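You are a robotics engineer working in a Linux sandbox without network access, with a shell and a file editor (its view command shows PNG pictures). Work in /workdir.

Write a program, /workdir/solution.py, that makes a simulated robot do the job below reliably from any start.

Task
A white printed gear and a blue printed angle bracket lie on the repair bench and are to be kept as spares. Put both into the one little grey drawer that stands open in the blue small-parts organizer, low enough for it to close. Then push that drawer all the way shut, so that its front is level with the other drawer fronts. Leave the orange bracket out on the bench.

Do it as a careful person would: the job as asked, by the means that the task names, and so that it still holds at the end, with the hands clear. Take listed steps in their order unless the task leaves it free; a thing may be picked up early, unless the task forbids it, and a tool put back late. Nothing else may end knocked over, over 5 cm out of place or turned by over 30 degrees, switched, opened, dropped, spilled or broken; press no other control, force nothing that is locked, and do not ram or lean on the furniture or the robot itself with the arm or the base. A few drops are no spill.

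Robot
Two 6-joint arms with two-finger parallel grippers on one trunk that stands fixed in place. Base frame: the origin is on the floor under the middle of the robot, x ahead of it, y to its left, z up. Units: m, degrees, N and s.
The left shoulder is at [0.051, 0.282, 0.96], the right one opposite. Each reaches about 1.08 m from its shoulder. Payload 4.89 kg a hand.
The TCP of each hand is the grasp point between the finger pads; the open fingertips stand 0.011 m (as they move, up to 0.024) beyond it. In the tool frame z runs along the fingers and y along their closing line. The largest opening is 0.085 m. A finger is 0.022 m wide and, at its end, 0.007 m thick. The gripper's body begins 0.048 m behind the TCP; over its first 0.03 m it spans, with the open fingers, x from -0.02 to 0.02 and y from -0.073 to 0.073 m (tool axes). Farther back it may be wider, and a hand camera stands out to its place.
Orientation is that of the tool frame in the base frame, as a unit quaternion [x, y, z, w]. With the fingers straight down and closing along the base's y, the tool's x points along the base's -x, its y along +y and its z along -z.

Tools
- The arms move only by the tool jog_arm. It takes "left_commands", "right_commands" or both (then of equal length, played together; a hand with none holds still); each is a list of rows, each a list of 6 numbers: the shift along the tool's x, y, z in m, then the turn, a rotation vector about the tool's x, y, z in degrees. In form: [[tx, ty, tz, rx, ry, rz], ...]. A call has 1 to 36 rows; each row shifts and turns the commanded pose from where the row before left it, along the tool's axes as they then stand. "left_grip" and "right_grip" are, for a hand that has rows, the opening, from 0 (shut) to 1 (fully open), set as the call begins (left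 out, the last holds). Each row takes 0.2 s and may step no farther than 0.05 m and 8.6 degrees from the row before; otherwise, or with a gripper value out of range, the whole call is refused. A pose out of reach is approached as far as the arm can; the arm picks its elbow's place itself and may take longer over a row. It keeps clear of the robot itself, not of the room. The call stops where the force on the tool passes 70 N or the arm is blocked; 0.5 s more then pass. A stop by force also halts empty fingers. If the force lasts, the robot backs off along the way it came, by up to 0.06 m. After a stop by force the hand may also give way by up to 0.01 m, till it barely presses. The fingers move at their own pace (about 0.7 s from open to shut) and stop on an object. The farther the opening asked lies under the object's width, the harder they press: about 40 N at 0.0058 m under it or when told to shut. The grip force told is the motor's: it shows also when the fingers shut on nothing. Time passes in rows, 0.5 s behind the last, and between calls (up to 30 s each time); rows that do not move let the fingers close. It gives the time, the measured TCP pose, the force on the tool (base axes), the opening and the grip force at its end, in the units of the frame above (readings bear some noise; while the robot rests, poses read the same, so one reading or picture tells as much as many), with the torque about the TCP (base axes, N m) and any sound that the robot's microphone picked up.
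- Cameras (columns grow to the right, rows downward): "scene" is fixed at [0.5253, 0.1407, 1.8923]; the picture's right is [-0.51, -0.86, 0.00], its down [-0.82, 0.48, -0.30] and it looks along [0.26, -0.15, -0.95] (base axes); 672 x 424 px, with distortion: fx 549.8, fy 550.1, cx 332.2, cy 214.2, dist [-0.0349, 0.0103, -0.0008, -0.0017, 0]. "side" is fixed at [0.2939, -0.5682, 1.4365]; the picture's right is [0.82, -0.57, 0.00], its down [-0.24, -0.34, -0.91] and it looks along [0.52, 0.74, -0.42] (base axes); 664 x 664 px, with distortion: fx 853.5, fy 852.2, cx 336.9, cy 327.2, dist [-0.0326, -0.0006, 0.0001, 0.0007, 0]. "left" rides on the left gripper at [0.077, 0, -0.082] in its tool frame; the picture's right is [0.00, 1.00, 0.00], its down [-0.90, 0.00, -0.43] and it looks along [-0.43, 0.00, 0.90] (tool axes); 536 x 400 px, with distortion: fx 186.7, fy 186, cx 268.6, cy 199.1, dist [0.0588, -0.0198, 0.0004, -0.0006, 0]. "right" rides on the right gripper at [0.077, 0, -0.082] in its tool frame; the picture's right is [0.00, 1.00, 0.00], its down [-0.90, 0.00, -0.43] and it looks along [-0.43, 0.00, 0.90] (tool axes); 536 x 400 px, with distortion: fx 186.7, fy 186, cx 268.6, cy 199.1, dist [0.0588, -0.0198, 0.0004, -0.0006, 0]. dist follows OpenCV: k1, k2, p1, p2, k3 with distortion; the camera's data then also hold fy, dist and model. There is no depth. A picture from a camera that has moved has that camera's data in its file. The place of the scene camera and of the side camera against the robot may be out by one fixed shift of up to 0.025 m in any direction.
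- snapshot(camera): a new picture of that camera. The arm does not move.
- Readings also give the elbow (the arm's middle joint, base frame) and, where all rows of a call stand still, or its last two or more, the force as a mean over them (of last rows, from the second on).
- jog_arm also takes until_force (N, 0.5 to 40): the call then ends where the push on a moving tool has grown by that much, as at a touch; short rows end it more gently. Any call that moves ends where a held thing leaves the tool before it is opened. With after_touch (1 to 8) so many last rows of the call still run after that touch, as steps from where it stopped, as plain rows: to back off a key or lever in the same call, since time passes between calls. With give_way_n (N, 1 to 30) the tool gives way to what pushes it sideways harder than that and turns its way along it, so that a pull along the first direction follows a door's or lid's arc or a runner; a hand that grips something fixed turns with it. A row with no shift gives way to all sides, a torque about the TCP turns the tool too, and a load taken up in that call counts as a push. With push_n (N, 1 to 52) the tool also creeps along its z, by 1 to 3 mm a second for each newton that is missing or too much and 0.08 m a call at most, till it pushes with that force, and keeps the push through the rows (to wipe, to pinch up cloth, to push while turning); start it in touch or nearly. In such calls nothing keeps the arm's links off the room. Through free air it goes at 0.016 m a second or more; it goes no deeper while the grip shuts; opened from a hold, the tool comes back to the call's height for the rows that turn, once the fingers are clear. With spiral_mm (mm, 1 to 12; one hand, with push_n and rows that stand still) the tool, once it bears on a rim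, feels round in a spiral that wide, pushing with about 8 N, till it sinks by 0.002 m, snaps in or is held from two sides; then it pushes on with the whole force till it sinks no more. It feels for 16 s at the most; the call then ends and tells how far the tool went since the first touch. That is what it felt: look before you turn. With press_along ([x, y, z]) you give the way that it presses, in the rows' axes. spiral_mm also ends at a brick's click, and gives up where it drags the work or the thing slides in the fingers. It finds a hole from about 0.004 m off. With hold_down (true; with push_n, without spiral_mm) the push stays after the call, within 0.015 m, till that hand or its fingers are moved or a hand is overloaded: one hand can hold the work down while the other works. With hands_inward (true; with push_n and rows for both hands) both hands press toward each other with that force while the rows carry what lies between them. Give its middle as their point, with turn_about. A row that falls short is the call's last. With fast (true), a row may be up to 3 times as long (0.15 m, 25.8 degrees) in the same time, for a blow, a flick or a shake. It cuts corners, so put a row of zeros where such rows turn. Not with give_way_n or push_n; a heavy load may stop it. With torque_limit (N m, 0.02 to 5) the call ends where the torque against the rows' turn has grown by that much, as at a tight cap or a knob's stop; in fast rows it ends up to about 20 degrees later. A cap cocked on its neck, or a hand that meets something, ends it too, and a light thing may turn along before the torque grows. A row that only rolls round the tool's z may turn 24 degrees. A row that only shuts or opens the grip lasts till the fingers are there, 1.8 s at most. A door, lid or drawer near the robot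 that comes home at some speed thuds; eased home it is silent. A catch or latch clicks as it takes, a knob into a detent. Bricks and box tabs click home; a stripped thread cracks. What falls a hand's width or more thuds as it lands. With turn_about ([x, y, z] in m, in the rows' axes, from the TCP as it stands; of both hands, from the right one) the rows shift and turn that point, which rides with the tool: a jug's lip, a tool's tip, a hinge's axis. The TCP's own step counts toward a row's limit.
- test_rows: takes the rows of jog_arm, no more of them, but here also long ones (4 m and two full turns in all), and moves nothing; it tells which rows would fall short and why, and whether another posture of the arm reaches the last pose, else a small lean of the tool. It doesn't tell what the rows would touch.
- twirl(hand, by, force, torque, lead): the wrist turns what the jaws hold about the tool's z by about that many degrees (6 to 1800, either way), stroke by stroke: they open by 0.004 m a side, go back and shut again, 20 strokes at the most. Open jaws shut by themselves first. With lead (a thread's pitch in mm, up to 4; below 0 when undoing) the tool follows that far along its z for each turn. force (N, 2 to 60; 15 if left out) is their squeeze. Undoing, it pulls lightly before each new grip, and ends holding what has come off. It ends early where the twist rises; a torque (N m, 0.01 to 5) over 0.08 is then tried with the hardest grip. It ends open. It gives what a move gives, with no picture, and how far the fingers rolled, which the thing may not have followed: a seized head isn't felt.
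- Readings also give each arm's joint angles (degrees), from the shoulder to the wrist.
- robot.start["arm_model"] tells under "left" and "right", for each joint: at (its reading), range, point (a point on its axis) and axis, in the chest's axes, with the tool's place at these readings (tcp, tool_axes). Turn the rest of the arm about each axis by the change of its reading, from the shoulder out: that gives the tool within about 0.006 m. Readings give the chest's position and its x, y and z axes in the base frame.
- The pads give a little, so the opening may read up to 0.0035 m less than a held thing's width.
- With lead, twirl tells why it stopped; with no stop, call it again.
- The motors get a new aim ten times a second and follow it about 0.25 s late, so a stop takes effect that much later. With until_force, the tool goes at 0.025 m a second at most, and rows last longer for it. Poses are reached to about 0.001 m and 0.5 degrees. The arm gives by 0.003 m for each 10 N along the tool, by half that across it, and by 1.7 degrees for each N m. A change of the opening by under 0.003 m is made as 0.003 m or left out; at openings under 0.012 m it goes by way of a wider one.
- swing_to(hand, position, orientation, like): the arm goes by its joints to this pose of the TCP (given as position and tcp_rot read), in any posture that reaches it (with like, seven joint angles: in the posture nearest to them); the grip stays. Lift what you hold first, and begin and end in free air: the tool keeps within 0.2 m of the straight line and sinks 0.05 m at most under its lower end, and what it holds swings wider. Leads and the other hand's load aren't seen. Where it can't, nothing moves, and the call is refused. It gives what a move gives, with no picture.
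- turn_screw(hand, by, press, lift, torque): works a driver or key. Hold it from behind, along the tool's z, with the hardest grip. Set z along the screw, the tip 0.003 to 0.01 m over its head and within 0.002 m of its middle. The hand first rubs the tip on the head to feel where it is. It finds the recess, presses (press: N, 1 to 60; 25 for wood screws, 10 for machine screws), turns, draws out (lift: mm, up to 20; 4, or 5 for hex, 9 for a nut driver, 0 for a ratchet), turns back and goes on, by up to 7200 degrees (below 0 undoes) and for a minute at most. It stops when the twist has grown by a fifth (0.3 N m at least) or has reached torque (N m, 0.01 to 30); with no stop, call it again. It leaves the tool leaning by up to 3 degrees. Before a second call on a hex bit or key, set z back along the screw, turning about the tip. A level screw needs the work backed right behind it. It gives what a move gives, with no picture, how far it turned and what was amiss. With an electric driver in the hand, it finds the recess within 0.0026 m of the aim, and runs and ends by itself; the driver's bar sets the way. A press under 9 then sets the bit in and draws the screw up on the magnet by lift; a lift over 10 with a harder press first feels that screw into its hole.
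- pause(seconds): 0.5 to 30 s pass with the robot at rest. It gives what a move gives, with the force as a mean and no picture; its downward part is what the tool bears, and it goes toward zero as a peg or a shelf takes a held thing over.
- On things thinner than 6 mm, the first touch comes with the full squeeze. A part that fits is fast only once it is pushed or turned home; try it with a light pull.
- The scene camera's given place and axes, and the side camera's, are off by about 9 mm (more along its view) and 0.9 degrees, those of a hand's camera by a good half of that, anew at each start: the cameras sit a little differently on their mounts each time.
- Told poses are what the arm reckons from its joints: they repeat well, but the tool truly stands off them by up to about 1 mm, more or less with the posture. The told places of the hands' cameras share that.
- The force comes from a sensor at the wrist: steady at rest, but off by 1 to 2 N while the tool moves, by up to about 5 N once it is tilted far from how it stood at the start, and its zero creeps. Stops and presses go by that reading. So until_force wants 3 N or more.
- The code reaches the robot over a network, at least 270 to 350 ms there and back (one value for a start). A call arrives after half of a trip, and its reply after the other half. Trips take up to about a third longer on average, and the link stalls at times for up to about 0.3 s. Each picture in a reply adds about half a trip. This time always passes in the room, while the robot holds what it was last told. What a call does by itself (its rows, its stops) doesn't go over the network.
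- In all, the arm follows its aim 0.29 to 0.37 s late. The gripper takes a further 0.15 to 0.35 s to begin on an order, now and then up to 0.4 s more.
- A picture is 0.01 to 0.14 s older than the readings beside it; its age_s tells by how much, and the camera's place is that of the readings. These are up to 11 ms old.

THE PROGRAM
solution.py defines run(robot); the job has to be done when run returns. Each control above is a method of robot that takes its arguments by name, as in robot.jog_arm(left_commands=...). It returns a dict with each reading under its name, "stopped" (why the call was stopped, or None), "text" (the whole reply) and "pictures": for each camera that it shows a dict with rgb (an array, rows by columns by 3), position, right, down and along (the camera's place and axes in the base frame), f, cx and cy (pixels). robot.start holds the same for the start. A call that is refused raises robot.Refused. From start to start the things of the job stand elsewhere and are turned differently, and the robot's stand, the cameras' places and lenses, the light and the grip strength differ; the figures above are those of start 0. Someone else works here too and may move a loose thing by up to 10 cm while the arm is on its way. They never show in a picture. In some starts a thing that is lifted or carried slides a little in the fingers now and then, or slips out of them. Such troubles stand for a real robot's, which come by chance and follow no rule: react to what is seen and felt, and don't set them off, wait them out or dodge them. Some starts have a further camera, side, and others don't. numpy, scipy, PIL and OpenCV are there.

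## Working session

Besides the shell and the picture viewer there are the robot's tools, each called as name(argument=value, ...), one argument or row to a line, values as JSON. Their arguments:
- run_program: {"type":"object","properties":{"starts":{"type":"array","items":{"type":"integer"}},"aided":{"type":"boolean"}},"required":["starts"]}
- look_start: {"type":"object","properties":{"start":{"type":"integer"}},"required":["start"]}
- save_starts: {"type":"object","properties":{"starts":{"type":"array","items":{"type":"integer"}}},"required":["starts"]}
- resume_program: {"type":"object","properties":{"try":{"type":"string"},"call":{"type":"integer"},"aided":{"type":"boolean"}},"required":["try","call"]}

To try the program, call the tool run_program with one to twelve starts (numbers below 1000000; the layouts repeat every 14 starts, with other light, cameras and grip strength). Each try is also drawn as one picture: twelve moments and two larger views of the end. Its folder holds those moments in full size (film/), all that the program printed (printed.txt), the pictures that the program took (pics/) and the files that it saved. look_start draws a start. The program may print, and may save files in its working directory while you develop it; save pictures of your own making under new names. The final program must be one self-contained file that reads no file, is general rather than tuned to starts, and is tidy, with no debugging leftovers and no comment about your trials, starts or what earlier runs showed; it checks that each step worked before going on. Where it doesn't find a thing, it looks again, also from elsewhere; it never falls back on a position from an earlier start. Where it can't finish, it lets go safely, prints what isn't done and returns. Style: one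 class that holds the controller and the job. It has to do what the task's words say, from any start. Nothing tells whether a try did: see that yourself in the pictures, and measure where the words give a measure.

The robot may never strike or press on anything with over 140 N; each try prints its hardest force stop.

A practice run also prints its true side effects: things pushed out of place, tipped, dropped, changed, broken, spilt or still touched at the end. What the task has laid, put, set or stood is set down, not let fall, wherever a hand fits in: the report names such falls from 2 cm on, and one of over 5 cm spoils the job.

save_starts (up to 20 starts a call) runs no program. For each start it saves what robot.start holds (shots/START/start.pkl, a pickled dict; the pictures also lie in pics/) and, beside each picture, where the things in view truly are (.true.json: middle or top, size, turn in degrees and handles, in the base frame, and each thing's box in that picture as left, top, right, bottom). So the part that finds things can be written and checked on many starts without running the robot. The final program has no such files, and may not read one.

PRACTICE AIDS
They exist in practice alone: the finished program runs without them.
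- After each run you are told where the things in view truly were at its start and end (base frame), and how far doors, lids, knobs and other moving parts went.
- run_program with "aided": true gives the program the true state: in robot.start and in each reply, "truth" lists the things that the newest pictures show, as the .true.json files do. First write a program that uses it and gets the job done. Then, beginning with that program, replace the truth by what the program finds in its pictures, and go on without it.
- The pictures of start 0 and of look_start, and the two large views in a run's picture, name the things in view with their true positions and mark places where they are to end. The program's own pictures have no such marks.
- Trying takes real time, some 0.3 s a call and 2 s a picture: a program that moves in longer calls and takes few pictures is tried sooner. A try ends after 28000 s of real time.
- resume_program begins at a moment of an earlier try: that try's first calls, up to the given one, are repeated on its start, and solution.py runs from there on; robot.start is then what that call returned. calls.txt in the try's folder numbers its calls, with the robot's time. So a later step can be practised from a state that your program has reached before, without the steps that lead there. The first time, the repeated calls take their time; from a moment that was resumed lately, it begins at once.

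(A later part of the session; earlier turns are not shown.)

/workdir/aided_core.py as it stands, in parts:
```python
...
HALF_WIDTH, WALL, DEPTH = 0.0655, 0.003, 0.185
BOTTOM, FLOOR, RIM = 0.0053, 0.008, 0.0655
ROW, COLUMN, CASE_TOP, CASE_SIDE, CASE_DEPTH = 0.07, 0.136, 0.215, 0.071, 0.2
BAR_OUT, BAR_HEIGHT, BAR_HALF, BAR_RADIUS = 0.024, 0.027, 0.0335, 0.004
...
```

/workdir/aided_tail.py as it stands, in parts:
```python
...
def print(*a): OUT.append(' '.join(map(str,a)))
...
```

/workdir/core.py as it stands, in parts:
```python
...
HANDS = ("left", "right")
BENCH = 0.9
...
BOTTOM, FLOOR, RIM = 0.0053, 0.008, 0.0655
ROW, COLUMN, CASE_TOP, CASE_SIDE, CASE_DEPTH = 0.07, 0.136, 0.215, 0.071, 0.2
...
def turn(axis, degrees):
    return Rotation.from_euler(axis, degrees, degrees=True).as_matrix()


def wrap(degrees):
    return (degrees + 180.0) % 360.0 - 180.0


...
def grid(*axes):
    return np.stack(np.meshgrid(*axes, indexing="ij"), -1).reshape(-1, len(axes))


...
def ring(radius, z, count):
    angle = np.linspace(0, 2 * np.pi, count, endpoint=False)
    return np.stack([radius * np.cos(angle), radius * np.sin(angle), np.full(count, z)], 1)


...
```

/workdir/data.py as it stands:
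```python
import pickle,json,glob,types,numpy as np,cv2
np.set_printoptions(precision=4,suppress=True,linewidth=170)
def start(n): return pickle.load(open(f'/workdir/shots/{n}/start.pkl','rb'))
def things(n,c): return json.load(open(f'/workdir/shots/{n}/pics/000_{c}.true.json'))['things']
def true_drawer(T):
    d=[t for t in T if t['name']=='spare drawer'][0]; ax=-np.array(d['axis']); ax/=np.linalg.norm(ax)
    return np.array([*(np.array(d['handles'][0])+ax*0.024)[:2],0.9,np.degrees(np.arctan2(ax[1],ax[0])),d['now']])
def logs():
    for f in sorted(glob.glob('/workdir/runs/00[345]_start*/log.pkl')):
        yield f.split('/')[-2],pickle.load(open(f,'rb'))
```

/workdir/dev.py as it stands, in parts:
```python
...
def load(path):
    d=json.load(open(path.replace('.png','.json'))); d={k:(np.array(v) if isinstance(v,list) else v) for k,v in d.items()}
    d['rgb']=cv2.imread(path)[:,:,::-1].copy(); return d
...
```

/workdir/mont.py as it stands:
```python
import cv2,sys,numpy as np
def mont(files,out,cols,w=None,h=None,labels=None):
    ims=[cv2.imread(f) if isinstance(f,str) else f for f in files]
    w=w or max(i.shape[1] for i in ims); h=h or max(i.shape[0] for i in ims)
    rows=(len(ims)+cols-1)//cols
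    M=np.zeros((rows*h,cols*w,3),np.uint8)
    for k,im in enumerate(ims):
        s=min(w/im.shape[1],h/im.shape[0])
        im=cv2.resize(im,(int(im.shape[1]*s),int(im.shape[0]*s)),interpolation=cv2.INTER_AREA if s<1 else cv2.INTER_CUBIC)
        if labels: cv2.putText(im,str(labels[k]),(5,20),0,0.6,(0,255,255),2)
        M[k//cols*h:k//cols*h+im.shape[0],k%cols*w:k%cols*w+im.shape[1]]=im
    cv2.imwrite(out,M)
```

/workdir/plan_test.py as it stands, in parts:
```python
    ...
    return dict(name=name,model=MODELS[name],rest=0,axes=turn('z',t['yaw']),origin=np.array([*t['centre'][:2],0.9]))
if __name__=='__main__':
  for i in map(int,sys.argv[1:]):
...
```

```bash
cd /workdir && cat > see.py <<'E'
from types import SimpleNamespace
from core import *


def ramp(values, zero, one):
    return np.clip((values - zero) / (one - zero), 0, 1)


def sample(image, pixels):
    """The image's values at these pixel positions, 0 outside it."""
    flat = pixels.reshape(-1, 2).astype(np.float32)
    padded = np.zeros((-(-len(flat) // 1024) * 1024, 2), np.float32)
    padded[:len(flat)] = flat
    values = cv2.remap(image, padded.reshape(-1, 1024, 2), None, cv2.INTER_LINEAR)
    return values.reshape(-1, *image.shape[2:])[:len(flat)].reshape(*pixels.shape[:-1], *image.shape[2:])


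def make_view(camera, picture):
    """A picture with its camera's data and soft masks of the colours that matter."""
    rgb = picture["rgb"].astype(np.float32)
    red, green, blue = np.moveaxis(np.log(cv2.GaussianBlur(rgb, (0, 0), 0.7) + 6), -1, 0)
    cyan, deep, lit = green - red, blue - green, ramp(blue, 3.3, 3.7)
    return SimpleNamespace(
        camera=camera, rgb=rgb, position=np.array(picture["position"]),
        axes=np.array([picture["right"], picture["down"], picture["along"]]).T,
        focus=np.array([picture["f"], picture.get("fy", picture["f"])]), centre=np.array([picture["cx"], picture["cy"]]),
        dist=np.array(picture.get("dist", np.zeros(5))),
        grey=ramp(cyan, 0.19, 0.11) * ramp(cyan, -0.3, -0.2) * ramp(green, 4.0, 4.4),
        mat=ramp(cyan, 0.11, 0.19) * ramp(cyan, 0.55, 0.42) * ramp(deep, 0.24, 0.16) * lit,
        case=ramp(cyan, 0.36, 0.48) * ramp(deep, 0.08, 0.15) * ramp(deep, 0.48, 0.38) * lit,
        blue=ramp(deep, 0.28, 0.48) * ramp(cyan, 0.1, 0.25) * lit)


def organizer_patches():
    """Points in the drawer's frame with the colour that is to be seen there, and a weight."""
    face = 0.13
    return [("grey", 1.5, grid((0.005, 0.03, 0.055, 0.08), (-0.055, -0.02, 0.02, 0.055), (RIM - 0.008,))),
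            ("mat", 0.8, grid((-0.09, -0.05), (-0.06, 0, 0.06), (0.01,))),
            ("mat", 0.8, grid((-0.02, 0.02, 0.06), (-0.115, -0.088, 0.088, 0.115), (0.035,))),
            ("mat", 0.4, grid((0.07,), np.linspace(0.15, 0.45, 6), (0,))),
            ("grey", 0.6, grid((face,), np.linspace(-0.052, 3.38 * COLUMN, 12), (0.085, 0.19))),
            ("case", 1.0, grid(face + np.array([0.012, 0.05]), np.linspace(-0.06, 0.45, 12), (CASE_TOP,))),
            ("case", 0.5, grid(face + np.array([0.03, 0.09, 0.15]), (-0.06, -0.02), (CASE_TOP,))),
            ("case", -0.7, grid((face - 0.016,), np.linspace(-0.06, 0.45, 12), (CASE_TOP,)))]


class Seeing(SparesJob):
    def __init__(self, robot):
        super().__init__(robot)
        self.mounts = {camera: np.zeros(6) for camera in ("scene", "side", *HANDS)}

    def eye(self, view, mount=None):
        """The camera's place and axes, corrected for how it sits on its mount."""
        mount = self.mounts[view.camera] if mount is None else mount
        return view.position + view.axes @ mount[:3], view.axes @ Rotation.from_rotvec(mount[3:]).as_matrix()

    def project(self, view, points, mount=None):
        position, axes = self.eye(view, mount)
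        x, y, z = np.moveaxis((points - position) @ axes, -1, 0)
        x, y = x / np.maximum(z, 1e-4), y / np.maximum(z, 1e-4)
        k1, k2, p1, p2, k3 = view.dist
        r2 = np.minimum(x * x + y * y, ((view.centre / view.focus) ** 2).sum())
        gain = 1 + r2 * (k1 + r2 * (k2 + r2 * k3)) + 2 * (p1 * np.clip(y, -2, 2) + p2 * np.clip(x, -2, 2))
        return np.clip(np.stack([x * gain + p2 * r2, y * gain + p1 * r2], -1) * view.focus + view.centre, -3e3, 3e3)

    def likeness(self, views, places):
        """How well the organizer with its open drawer, standing at these places (x, y, yaw), explains the views."""
        cos, sin = np.cos(np.radians(places[:, 2:])), np.sin(np.radians(places[:, 2:]))
        score = np.zeros(len(places))
        for colour, weight, local in organizer_patches():
            x, y, z = local.T
            points = np.stack([places[:, :1] + cos * x - sin * y, places[:, 1:2] + sin * x + cos * y, BENCH + z + 0 * cos], -1)
            for view in views:
                score += weight * sample(getattr(view, colour), self.project(view, points)).mean(1)
        return score / len(views)

    def best_near(self, views, place, shift, spin):
        for _ in range(4):
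            places = place + grid(*[np.arange(-3, 4) / 3] * 3) * (shift, shift, spin)
            scores = self.likeness(views, places)
            place, shift, spin = places[scores > scores.max() - 0.02].mean(0), shift * 0.6, spin * 0.6
        return place, scores.max()

    def spot_drawer(self, view):
        """The likeliest place of the drawer in one view, and its score."""
        spots = grid(np.arange(-1.0, 1.3, 0.02), np.arange(-1.5, 1.5, 0.02), (BENCH + RIM,))
        inside = sample(view.grey, self.project(view, spots[:, None] + ring(0.035, 0, 8))).mean(1)
        around = sample(view.mat, self.project(view, spots[:, None] + ring(0.11, -0.03, 16))).mean(1)
        spots = spots[np.argsort(-inside * np.minimum(around, 0.5))[:500], :2]
        yaws = np.arange(0, 360, 8)
        places = np.vstack([np.c_[spots - 0.045 * turn("z", yaw)[:2, 0], np.full(len(spots), yaw)] for yaw in yaws])
        return self.best_near([view], places[self.likeness([view], places).argmax()], 0.025, 8)
E
cat > t6.py <<'E'
from data import *
from see import *
import time
for n in range(20):
    s=start(n); j=Seeing(types.SimpleNamespace(start=s)); D=true_drawer(things(n,'scene')); out=f'{n:2d}'
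    for c in ('scene','side','left','right'):
        t=time.time(); p,sc=j.spot_drawer(make_view(c,s['pictures'][c])); e=p-D[[0,1,3]]
        out+=f' | {c} {sc:.2f} ({e[0]*1e3:4.0f},{e[1]*1e3:4.0f},{wrap(e[2]):4.0f})'
    print(out,round(time.time()-t,1))
E
python3 t6.py
```

```text
 0 | scene 4.85 ( -28,   7,  -0) | side 4.66 ( -57, -28,  -0) | left 3.83 (  13, -15,  -1) | right 3.06 (-354,-171,-178) 0.3
 1 | scene 4.27 (   5, -23,  -1) | side 4.10 (  33, -21,  11) | left 3.21 ( 401,-319,-161) | right 2.03 ( 664,-458,-125) 0.3
 2 | scene 5.47 (  14,  14,  -1) | side 3.80 (  -1,-114,  31) | left 3.60 ( -28,  -2, -12) | right 3.52 ( 289,-466,  -3) 0.3
 3 | scene 5.59 ( -30,   4,  -1) | side 4.46 (-100, -31,   0) | left 3.60 ( -23,  -2,  -1) | right 3.21 (  26, -73, 115) 0.2
 4 | scene 3.87 (  -0, -13,  -0) | side 3.72 ( 325,-1102,  23) | left 3.24 (-313, 324,-156) | right 3.08 (-334,  44,-179) 0.2
 5 | scene 4.03 (  21,   4,  -1) | side 3.83 ( 336,-954,   1) | left 3.43 (   2,  17,  -2) | right 3.48 ( 273,-547,   8) 0.2
 6 | scene 4.83 (  12,  -6,   0) | side 3.92 ( 233,-594,  -2) | left 2.74 (-103,  11, -17) | right 3.03 (-172,-1122,  27) 0.2
 7 | scene 5.58 (  -3,  15,  -1) | side 3.67 (-169,-902, -19) | left 3.72 ( -68,  21,   1) | right 3.19 (  31, -92,  96) 0.3
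 8 | scene 5.60 (  13,  18,   0) | side 4.55 ( -39, -13,   4) | left 3.64 ( -21,  -3,  -1) | right 3.18 (-328,  31,-159) 0.3
 9 | scene 5.60 ( -25,   9,  -1) | side 3.88 ( -28,  59,   1) | left 2.92 (  -2, 249,  -0) | right 3.27 (  10, -73,  61) 0.2
10 | scene 4.96 (  -5,  20,  -0) | side 3.61 ( 308,-857,  19) | left 3.71 (   5,   1,  -1) | right 3.28 (  21, -82,  92) 0.2
11 | scene 4.47 (  38,  16,   1) | side 3.83 ( 366,-928,   4) | left 3.57 ( -29,  14,  -1) | right 3.29 (  38, -77,  95) 0.2
12 | scene 5.60 (  14, -20,   1) | side 3.31 ( 187,-878,-128) | left 3.46 ( -24,   5,  -6) | right 3.22 (  25, -84, 109) 0.3
13 | scene 4.90 (   5, -12,   2) | side 4.44 ( -36,-104,   3) | left 3.89 ( -19,  -5,  -1) | right 2.65 ( 204,-512, 179) 0.2
14 | scene 5.60 (  13, -30,  -0) | side 3.70 ( 318,-399,  54) | left 3.53 ( -34,  -4,  12) | right 2.74 ( 262,-576,  23) 0.3
15 | scene 5.44 ( -21, -13,  -0) | side 4.88 (  13, -47,  -3) | left 3.40 ( 650, 361,  43) | right 2.16 ( 653,-416,-175) 0.3
16 | scene 5.07 (   6, -29,   3) | side 3.72 ( 297,-793,  19) | left 3.71 ( -52,   9,  -3) | right 3.14 (  47, -83, 111) 0.3
17 | scene 3.78 ( -17,  -0,  -1) | side 4.38 (-102, -44,   1) | left 3.37 (  36, 191,  -3) | right 2.78 (  -7,-116,  94) 0.3
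18 | scene 4.55 (  21,  -3,   0) | side 3.54 (  47,-128,  58) | left 3.63 (  -1,  -6,   3) | right 3.50 ( 299,-559,  22) 0.3
19 | scene 5.07 (  31, -24,   1) | side 3.41 (  47,-127,  68) | left 3.78 ( -13, -18,  -2) | right 3.32 ( 335,-257,  70) 0.2
```

```bash
cd /workdir && python3 - <<'E'
from data import *
from mont import mont
L=pickle.load(open('runs/005_start10/log.pkl','rb'))
a=L[0]['pic']['rgb'][130:400,170:536,::-1]; b=L[3]['pic']['rgb'][180:400,150:448,::-1]
L2=pickle.load(open('runs/005_start5/log.pkl','rb'))
c=[e for e in L2 if e['tag']=='inside'][0]['pic']['rgb'][60:330,110:476,::-1]; d=L2[-1]['pic']['rgb'][130:400,170:536,::-1]
mont([x.copy() for x in (a,b,c,d)],'v/a.png',2,915,675)
E
```

```text
(no output)
```

View /workdir/v/a.png

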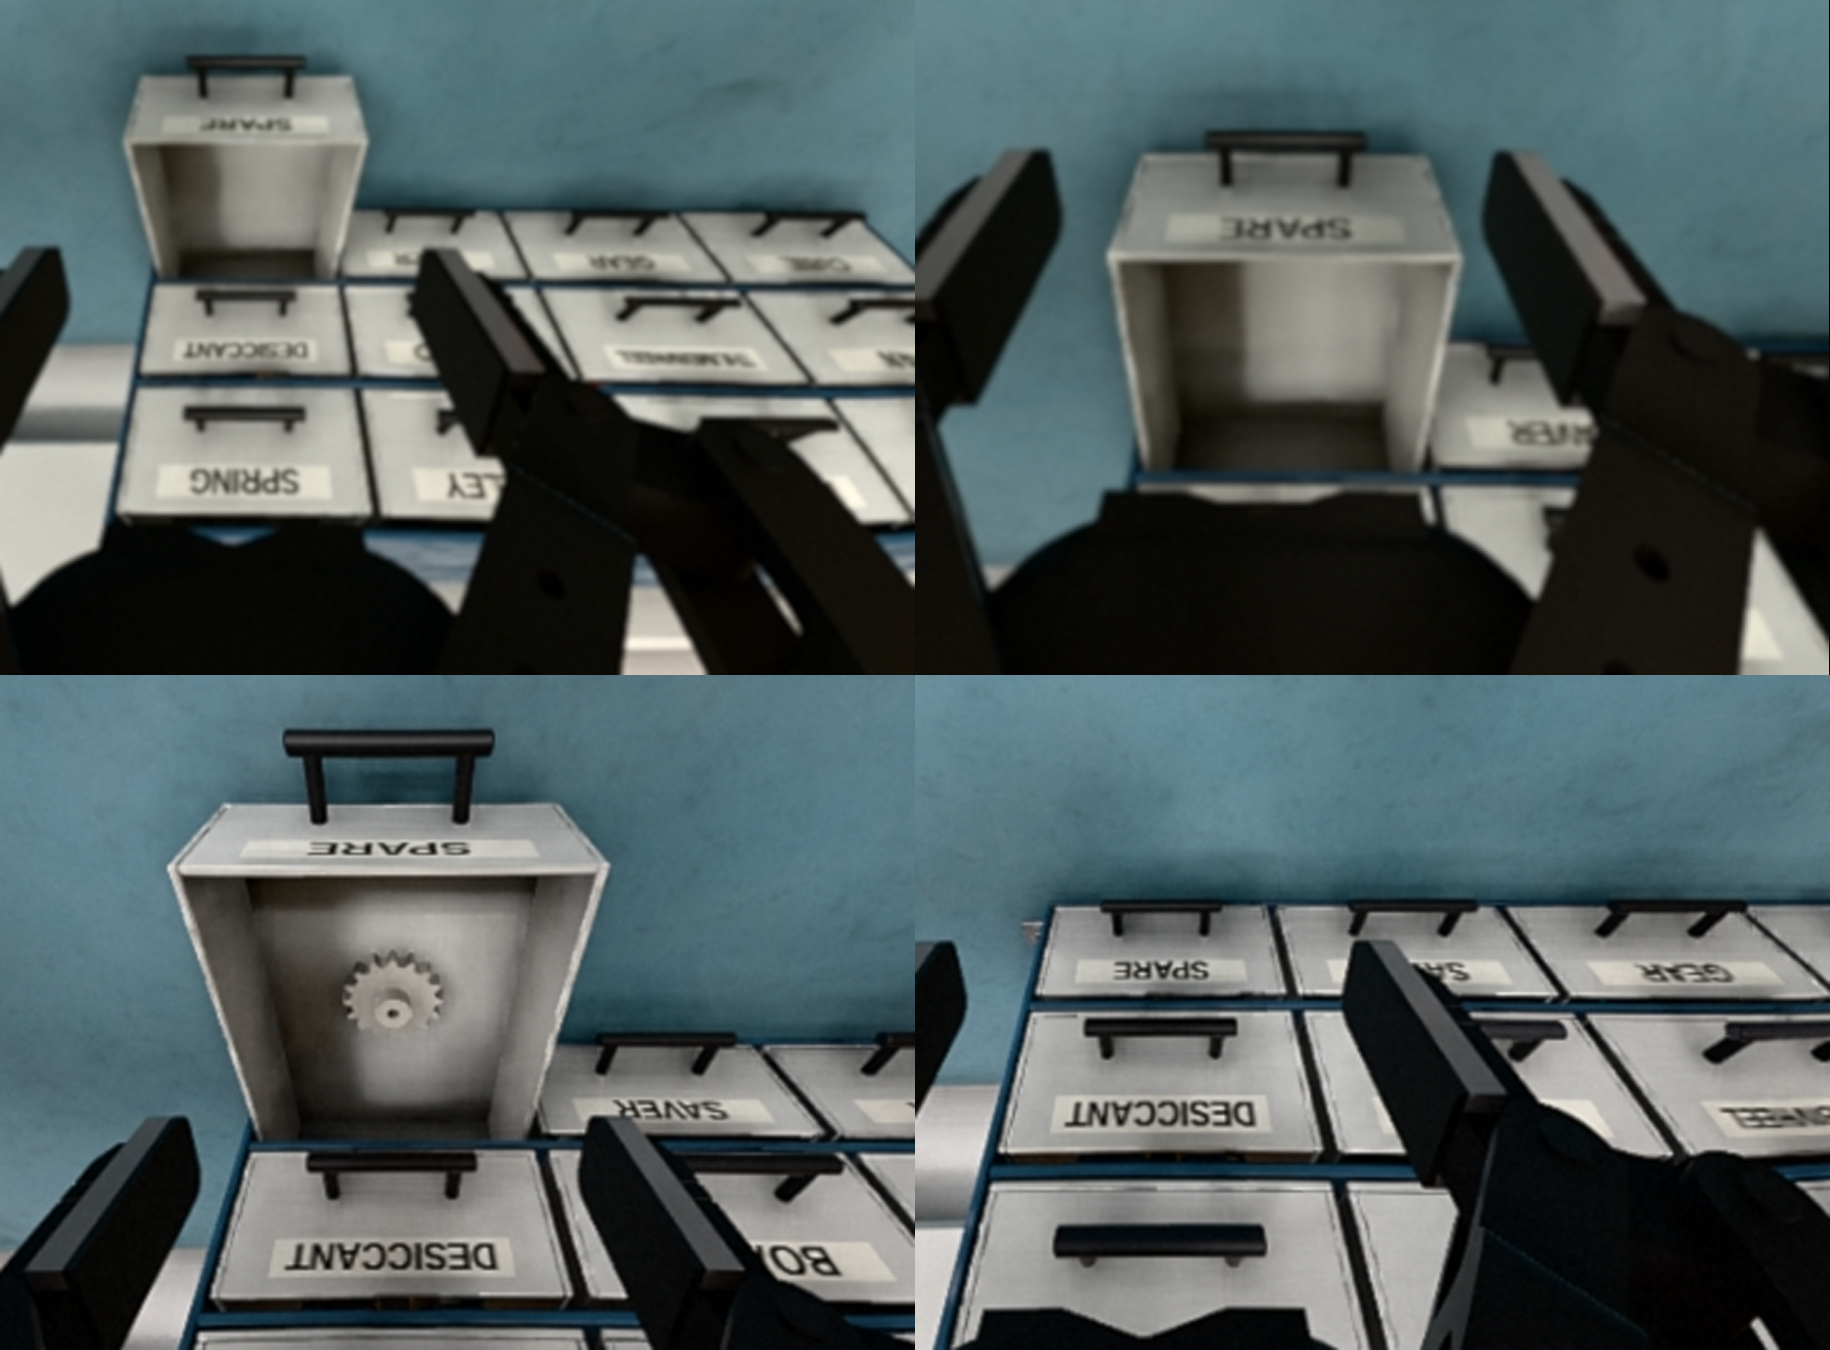

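```bash
cd /workdir && cat >> see.py <<'E'

    def organizer_edges(self, view, drawer):
        """Visible edge points in the drawer's frame: place, direction, the way to the paler side, whether they
        belong to the case, and whether they are told by colour rather than by brightness."""
        eye = (self.eye(view)[0] - drawer[:3]) @ turn("z", drawer[3])
        x, y, z = np.eye(3)
        out, edges = drawer[4], []

        def add(start, way, length, pale, fixed, by_colour=False, step=0.008):
            for point in start + np.outer(np.arange(step / 2, length, step), way):
                edges.append([*point, *way, *pale, fixed, by_colour])

        def add_rod(start, way, length, radius, fixed):
            side = np.cross(way, start + way * length / 2 + fixed * out * x - eye)
            side /= np.linalg.norm(side)
            for sign in (-1, 1):
                add(start + sign * radius * side, way, length, sign * side, fixed, step=0.005)

        for column, row in itertools.product(range(3), range(3)):
            corner, fixed = column * COLUMN * y + row * ROW * z, column + row > 0
            add_rod(corner + (-BAR_OUT, 0.002 - BAR_HALF, BAR_HEIGHT), y, 2 * BAR_HALF - 0.004, BAR_RADIUS, fixed)
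            for sign in (-1, 1):
                if not fixed:
                    add_rod(corner + (-0.016, sign * POST_APART, BAR_HEIGHT), x, 0.014, POST_RADIUS, fixed)
                else:
                    add(corner + (0, sign * HALF_WIDTH, BOTTOM), z, RIM - BOTTOM, -sign * y, True)
                    add(corner + (0, -HALF_WIDTH, RIM if sign > 0 else BOTTOM), y, 2 * HALF_WIDTH, -sign * z, True, step=0.016)
        front_seen = eye[0] < 0
        add(np.array([0, -HALF_WIDTH, BOTTOM if front_seen else RIM]), y, 2 * HALF_WIDTH, x, False, True, 0.004)
        for sign in (-1, 1):
            side_seen = sign * eye[1] > HALF_WIDTH
            add(np.array([0, sign * HALF_WIDTH, BOTTOM if side_seen else RIM]), x, out - 0.03, -sign * y, False, True, 0.004)
            if side_seen != front_seen:
                add(np.array([0, sign * HALF_WIDTH, BOTTOM]), z, RIM - BOTTOM, x if side_seen else -sign * y, False, True, 0.004)
        edges = np.array(edges)
        points = edges[:, :3] + np.outer(edges[:, 9] * out, x)
        sight = points[:, None] + np.linspace(0.02, 0.6, 30)[:, None] * (eye - points)[:, None]
        hidden = ((sight > (0, -HALF_WIDTH, 0)) & (sight < (out, HALF_WIDTH, RIM))).all(-1).any(1)
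        return edges[~(hidden & (edges[:, 9] > 0))]

    def edge_pixels(self, view, edges, drawer, mount=None, shift=0.0):
        points = edges[:, :3] + np.outer(edges[:, 9], (drawer[4], 0, 0)) + shift
        return self.project(view, points @ turn("z", drawer[3]).T + drawer[:3], mount)

    def match_edges(self, view, drawer, spread):
        """For each edge point in the clear: its pixel normal, where along it the picture has such an edge, and how surely."""
        edges = self.organizer_edges(view, drawer)
        pixels = self.edge_pixels(view, edges, drawer)
        along, pale = (self.edge_pixels(view, edges, drawer, shift=0.001 * edges[:, i:i + 3]) - pixels for i in (3, 6))
        normal = along[:, ::-1] * (1, -1) / np.maximum(np.linalg.norm(along, axis=1, keepdims=True), 1e-9)
        normal *= np.sign((normal * pale).sum(1, keepdims=True))
        offsets = np.arange(-2.5 * spread - 2, 2.5 * spread + 2.1, 0.5)
        strip = pixels[:, None] + offsets[:, None] * normal[:, None]
        red, green, _ = np.moveaxis(sample(view.rgb, strip), -1, 0)
        profile = np.where(edges[:, 10:] > 0, 3 * (red - 0.82 * green), red)
        slope = ndimage.gaussian_filter1d(profile, 1.4, axis=1, order=1, mode="nearest") * 2
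        slope = np.maximum(slope, 0) ** 2 * sample(view.clear, strip)
        slope /= 60 + ndimage.maximum_filter1d(slope, 13, axis=1)
        weight = slope * np.exp(-0.5 * (offsets / spread) ** 2)
        total = weight.sum(1)
        found = (weight @ offsets) / (total + 1e-9)
        use = sample(view.clear, pixels) > 0.9
        return edges[use], normal[use], ((pixels * normal).sum(1) + found)[use], (total / (total + 0.5))[use]

    def fit_drawer(self, views, drawer, spreads):
        """Fit the drawer's pose and the hand camera's mount to the edges. Returns the pose and the share of edges met."""
        camera = views[0].camera
        expected = np.array([*drawer[:2], BENCH, *drawer[3:], 0, 0, 0, 0, 0, 0])
        doubt = np.array([0.1, 0.1, 0.0002, 10, 0.02, *[0.003] * 3, *[0.005] * 3])
        for spread in spreads:
            matches = [self.match_edges(view, drawer, spread) for view in views]

            def misses(values):
                return np.concatenate([((self.edge_pixels(view, edges, values[:5], values[5:]) * normal).sum(1) - target)
                                       * sure for view, (edges, normal, target, sure) in zip(views, matches)])

            values = least_squares(lambda values: np.r_[misses(values), (values - expected) / doubt],
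                                   np.r_[drawer, self.mounts[camera]], x_scale=doubt, loss="soft_l1", f_scale=spread / 2,
                                   max_nfev=3).x
            drawer, self.mounts[camera] = values[:5], values[5:]
        self.dbg=matches,misses(values)
        return drawer, np.mean(np.concatenate([sure for *_, sure in matches]) > 0.6)
E
python3 - <<'E'
s=open('/workdir/see.py').read()
s=s.replace('''    return SimpleNamespace(
        camera=camera, rgb=rgb,''','''    gripper = cv2.morphologyEx((rgb.max(2) < 60).astype(np.uint8), cv2.MORPH_OPEN, np.ones((15, 15), np.uint8))
    return SimpleNamespace(
        clear=1 - cv2.dilate(gripper, np.ones((25, 25), np.uint8), borderValue=0).astype(np.float32),
        camera=camera, rgb=rgb,''')
s=s.replace("def ramp(","POST_APART, POST_RADIUS = 0.0234, 0.003\n\n\ndef ramp(")
open('/workdir/see.py','w').write(s)
E
cat > t7.py <<'E'
from data import *
from see import *
from mont import mont
import time,sys
rng=np.random.default_rng(0); ims=[]
def draw(j,v,d,k=2):
    im=cv2.resize(v.rgb[:,:,::-1].astype(np.uint8),None,fx=k,fy=k,interpolation=cv2.INTER_CUBIC)
    e,n,t,s=j.match_edges(v,d,1.0)
    for p,q in zip(j.edge_pixels(v,e,d),s): cv2.circle(im,tuple(((p+0.5)*k-0.5).round().astype(int).tolist()),1,(0,255,0) if q>0.6 else (0,0,255),-1)
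    return im
if __name__=='__main__':
  for name,L in logs():
    E=[e for e in L if e['tag']=='drawer']; D=true_drawer(E[0]['truth']); j=Seeing(types.SimpleNamespace(start=start(0)))
    V=[make_view(e['cam'],e['pic']) for e in E]; t=time.time()
    p,sc=j.best_near(V[:1],D[[0,1,3]]+rng.uniform(-1,1,3)*(0.04,0.04,4),0.06,9); e1=p-D[[0,1,3]]
    p,sc2=j.best_near(V,p,0.03,5); e2=p-D[[0,1,3]]
    d,share=j.fit_drawer(V,np.array([*p[:2],BENCH,p[2],0.13]),[8]*4+[5]*4+[3]*4+[2]*4+[1.2]*4)
    e=d-D; m=j.mounts[V[0].camera]
    print(f'{name:12s} {sc:.1f}',(e1*(1e3,1e3,1)).round(),(e2*(1e3,1e3,1)).round(),'err',(e*(1e3,1e3,1e3,1,1e3)).round(1),'mount',(m[:3]*1e3).round(1),np.degrees(m[3:]).round(1),f'{share:.2f} {time.time()-t:.1f}s')
    if name in sys.argv: mont([draw(j,v,d) for v in V],'v/a.png',2)
E
python3 t7.py 005_start10
```

```text
003_start0   4.2 [-12.   2.  -8.] [-10.   1.  -8.] err [-0.5 -1.1 -0.   0.1  0.1] mount [ 5.9 -0.4 11.6] [ 0.6 -0.1  0. ] 0.91 1.1s
004_start1   3.7 [ -2. -21.  -1.] [ -1. -23.  -1.] err [ 1.2  0.1 -0.   0.1  0.3] mount [-1.2  3.2 -1. ] [ 0.3 -0.1  0.2] 0.90 1.1s
004_start13  3.8 [-14.  -1.  -4.] [-10.   1.  -1.] err [ 0.3  0.   0.  -0.1 -0. ] mount [ -4.9  -1.8 -16.7] [-0.2 -0.1 -0. ] 0.93 1.0s
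004_start2   4.2 [13.  1. -5.] [-10.  12.  -9.] err [-0.3 -1.1  0.   0.1  0. ] mount [-2.  -3.2  7.4] [ 0.1 -0.  -0.5] 0.94 1.1s
004_start3   4.0 [21. -5. -3.] [-6. -9.  3.] err [ 0.2  0.3  0.  -0.1  0.1] mount [ 3.9 -0.9 -5.2] [ 0.   0.1 -0.1] 0.93 1.1s
004_start4   4.2 [-17.  -4.   0.] [-11.  -4.   6.] err [ 1.2  0.5 -0.  -0.1 -0. ] mount [ 3.1 -4.8 -7.9] [ 0.5 -0.2 -0.2] 0.94 1.1s
004_start6   3.9 [-2. -0. -3.] [-7.  4. -3.] err [ 1.3 -1.  -0.  -0.4  0.4] mount [-1.   2.5 -9.2] [-0.4  0.1  0.1] 0.91 1.1s
004_start7   4.0 [ 7. -3. -1.] [-12.  -2.   0.] err [ 0.   0.2 -0.  -0.4 -0. ] mount [ 4.6 -0.6 -9.4] [ 0.1  0.1 -0.3] 0.91 1.1s
005_start10  3.9 [-8.  2. -5.] [-26.  -0.  -9.] err [ 0.3 -1.1 -0.  -0.1  0.2] mount [1.8 4.  2. ] [-0.5 -0.2 -0.1] 0.94 1.1s
005_start11  4.3 [-6.  3. -4.] [-9.  4. -3.] err [ 0.5  0.4 -0.  -0.2  0.2] mount [-0.2 -2.4 -0. ] [ 0.4 -0.3 -0. ] 0.94 1.0s
005_start12  3.8 [-25.  -1.   0.] [-27.   1.  -1.] err [ 1.6  0.  -0.1  0.2 -0. ] mount [ 0.8  4.  -8.1] [-0.1 -0.1 -0.2] 0.93 1.0s
005_start20  3.9 [-8. -5. -2.] [-26.  -6.   1.] err [-0.1  1.  -0.  -0.1  0.2] mount [ 5.7  1.8 -0.5] [-0.9  0.3  0.6] 0.93 1.1s
005_start21  3.9 [12. -2. -5.] [-16.   1.  -3.] err [ 1.5 -1.3  0.  -0.3  1. ] mount [ 0.3  1.2 -0. ] [ 0.1  0.3 -0.4] 0.93 1.1s
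005_start3   4.0 [20. -6. -4.] [-9.  4. -7.] err [ 0.1 -0.1  0.  -0.1  0.5] mount [ 3.7 -1.2 -5.1] [-0.   0.1 -0.1] 0.95 1.0s
005_start5   4.1 [-15.  -1.  -3.] [-10.  -3.  -2.] err [-0.   1.2 -0.1  0.1  0.1] mount [ 2.   2.3 11.8] [-0.4  0.1 -0. ] 0.92 1.1s
005_start8   4.0 [11. -7. -2.] [-25.  -3.   0.] err [ 0.  -2.2 -0.  -0.3 -0.3] mount [ 0.9  0.1 -5.5] [-0.2  0.3  0.9] 0.94 1.0s
005_start9   4.0 [-24.   2.  -4.] [-21.   2.  -4.] err [ 0.5 -1.  -0.  -0.4 -0.1] mount [ 0.5 -2.5 -4.3] [ 0.  -0.6 -0.2] 0.95 1.0s
```

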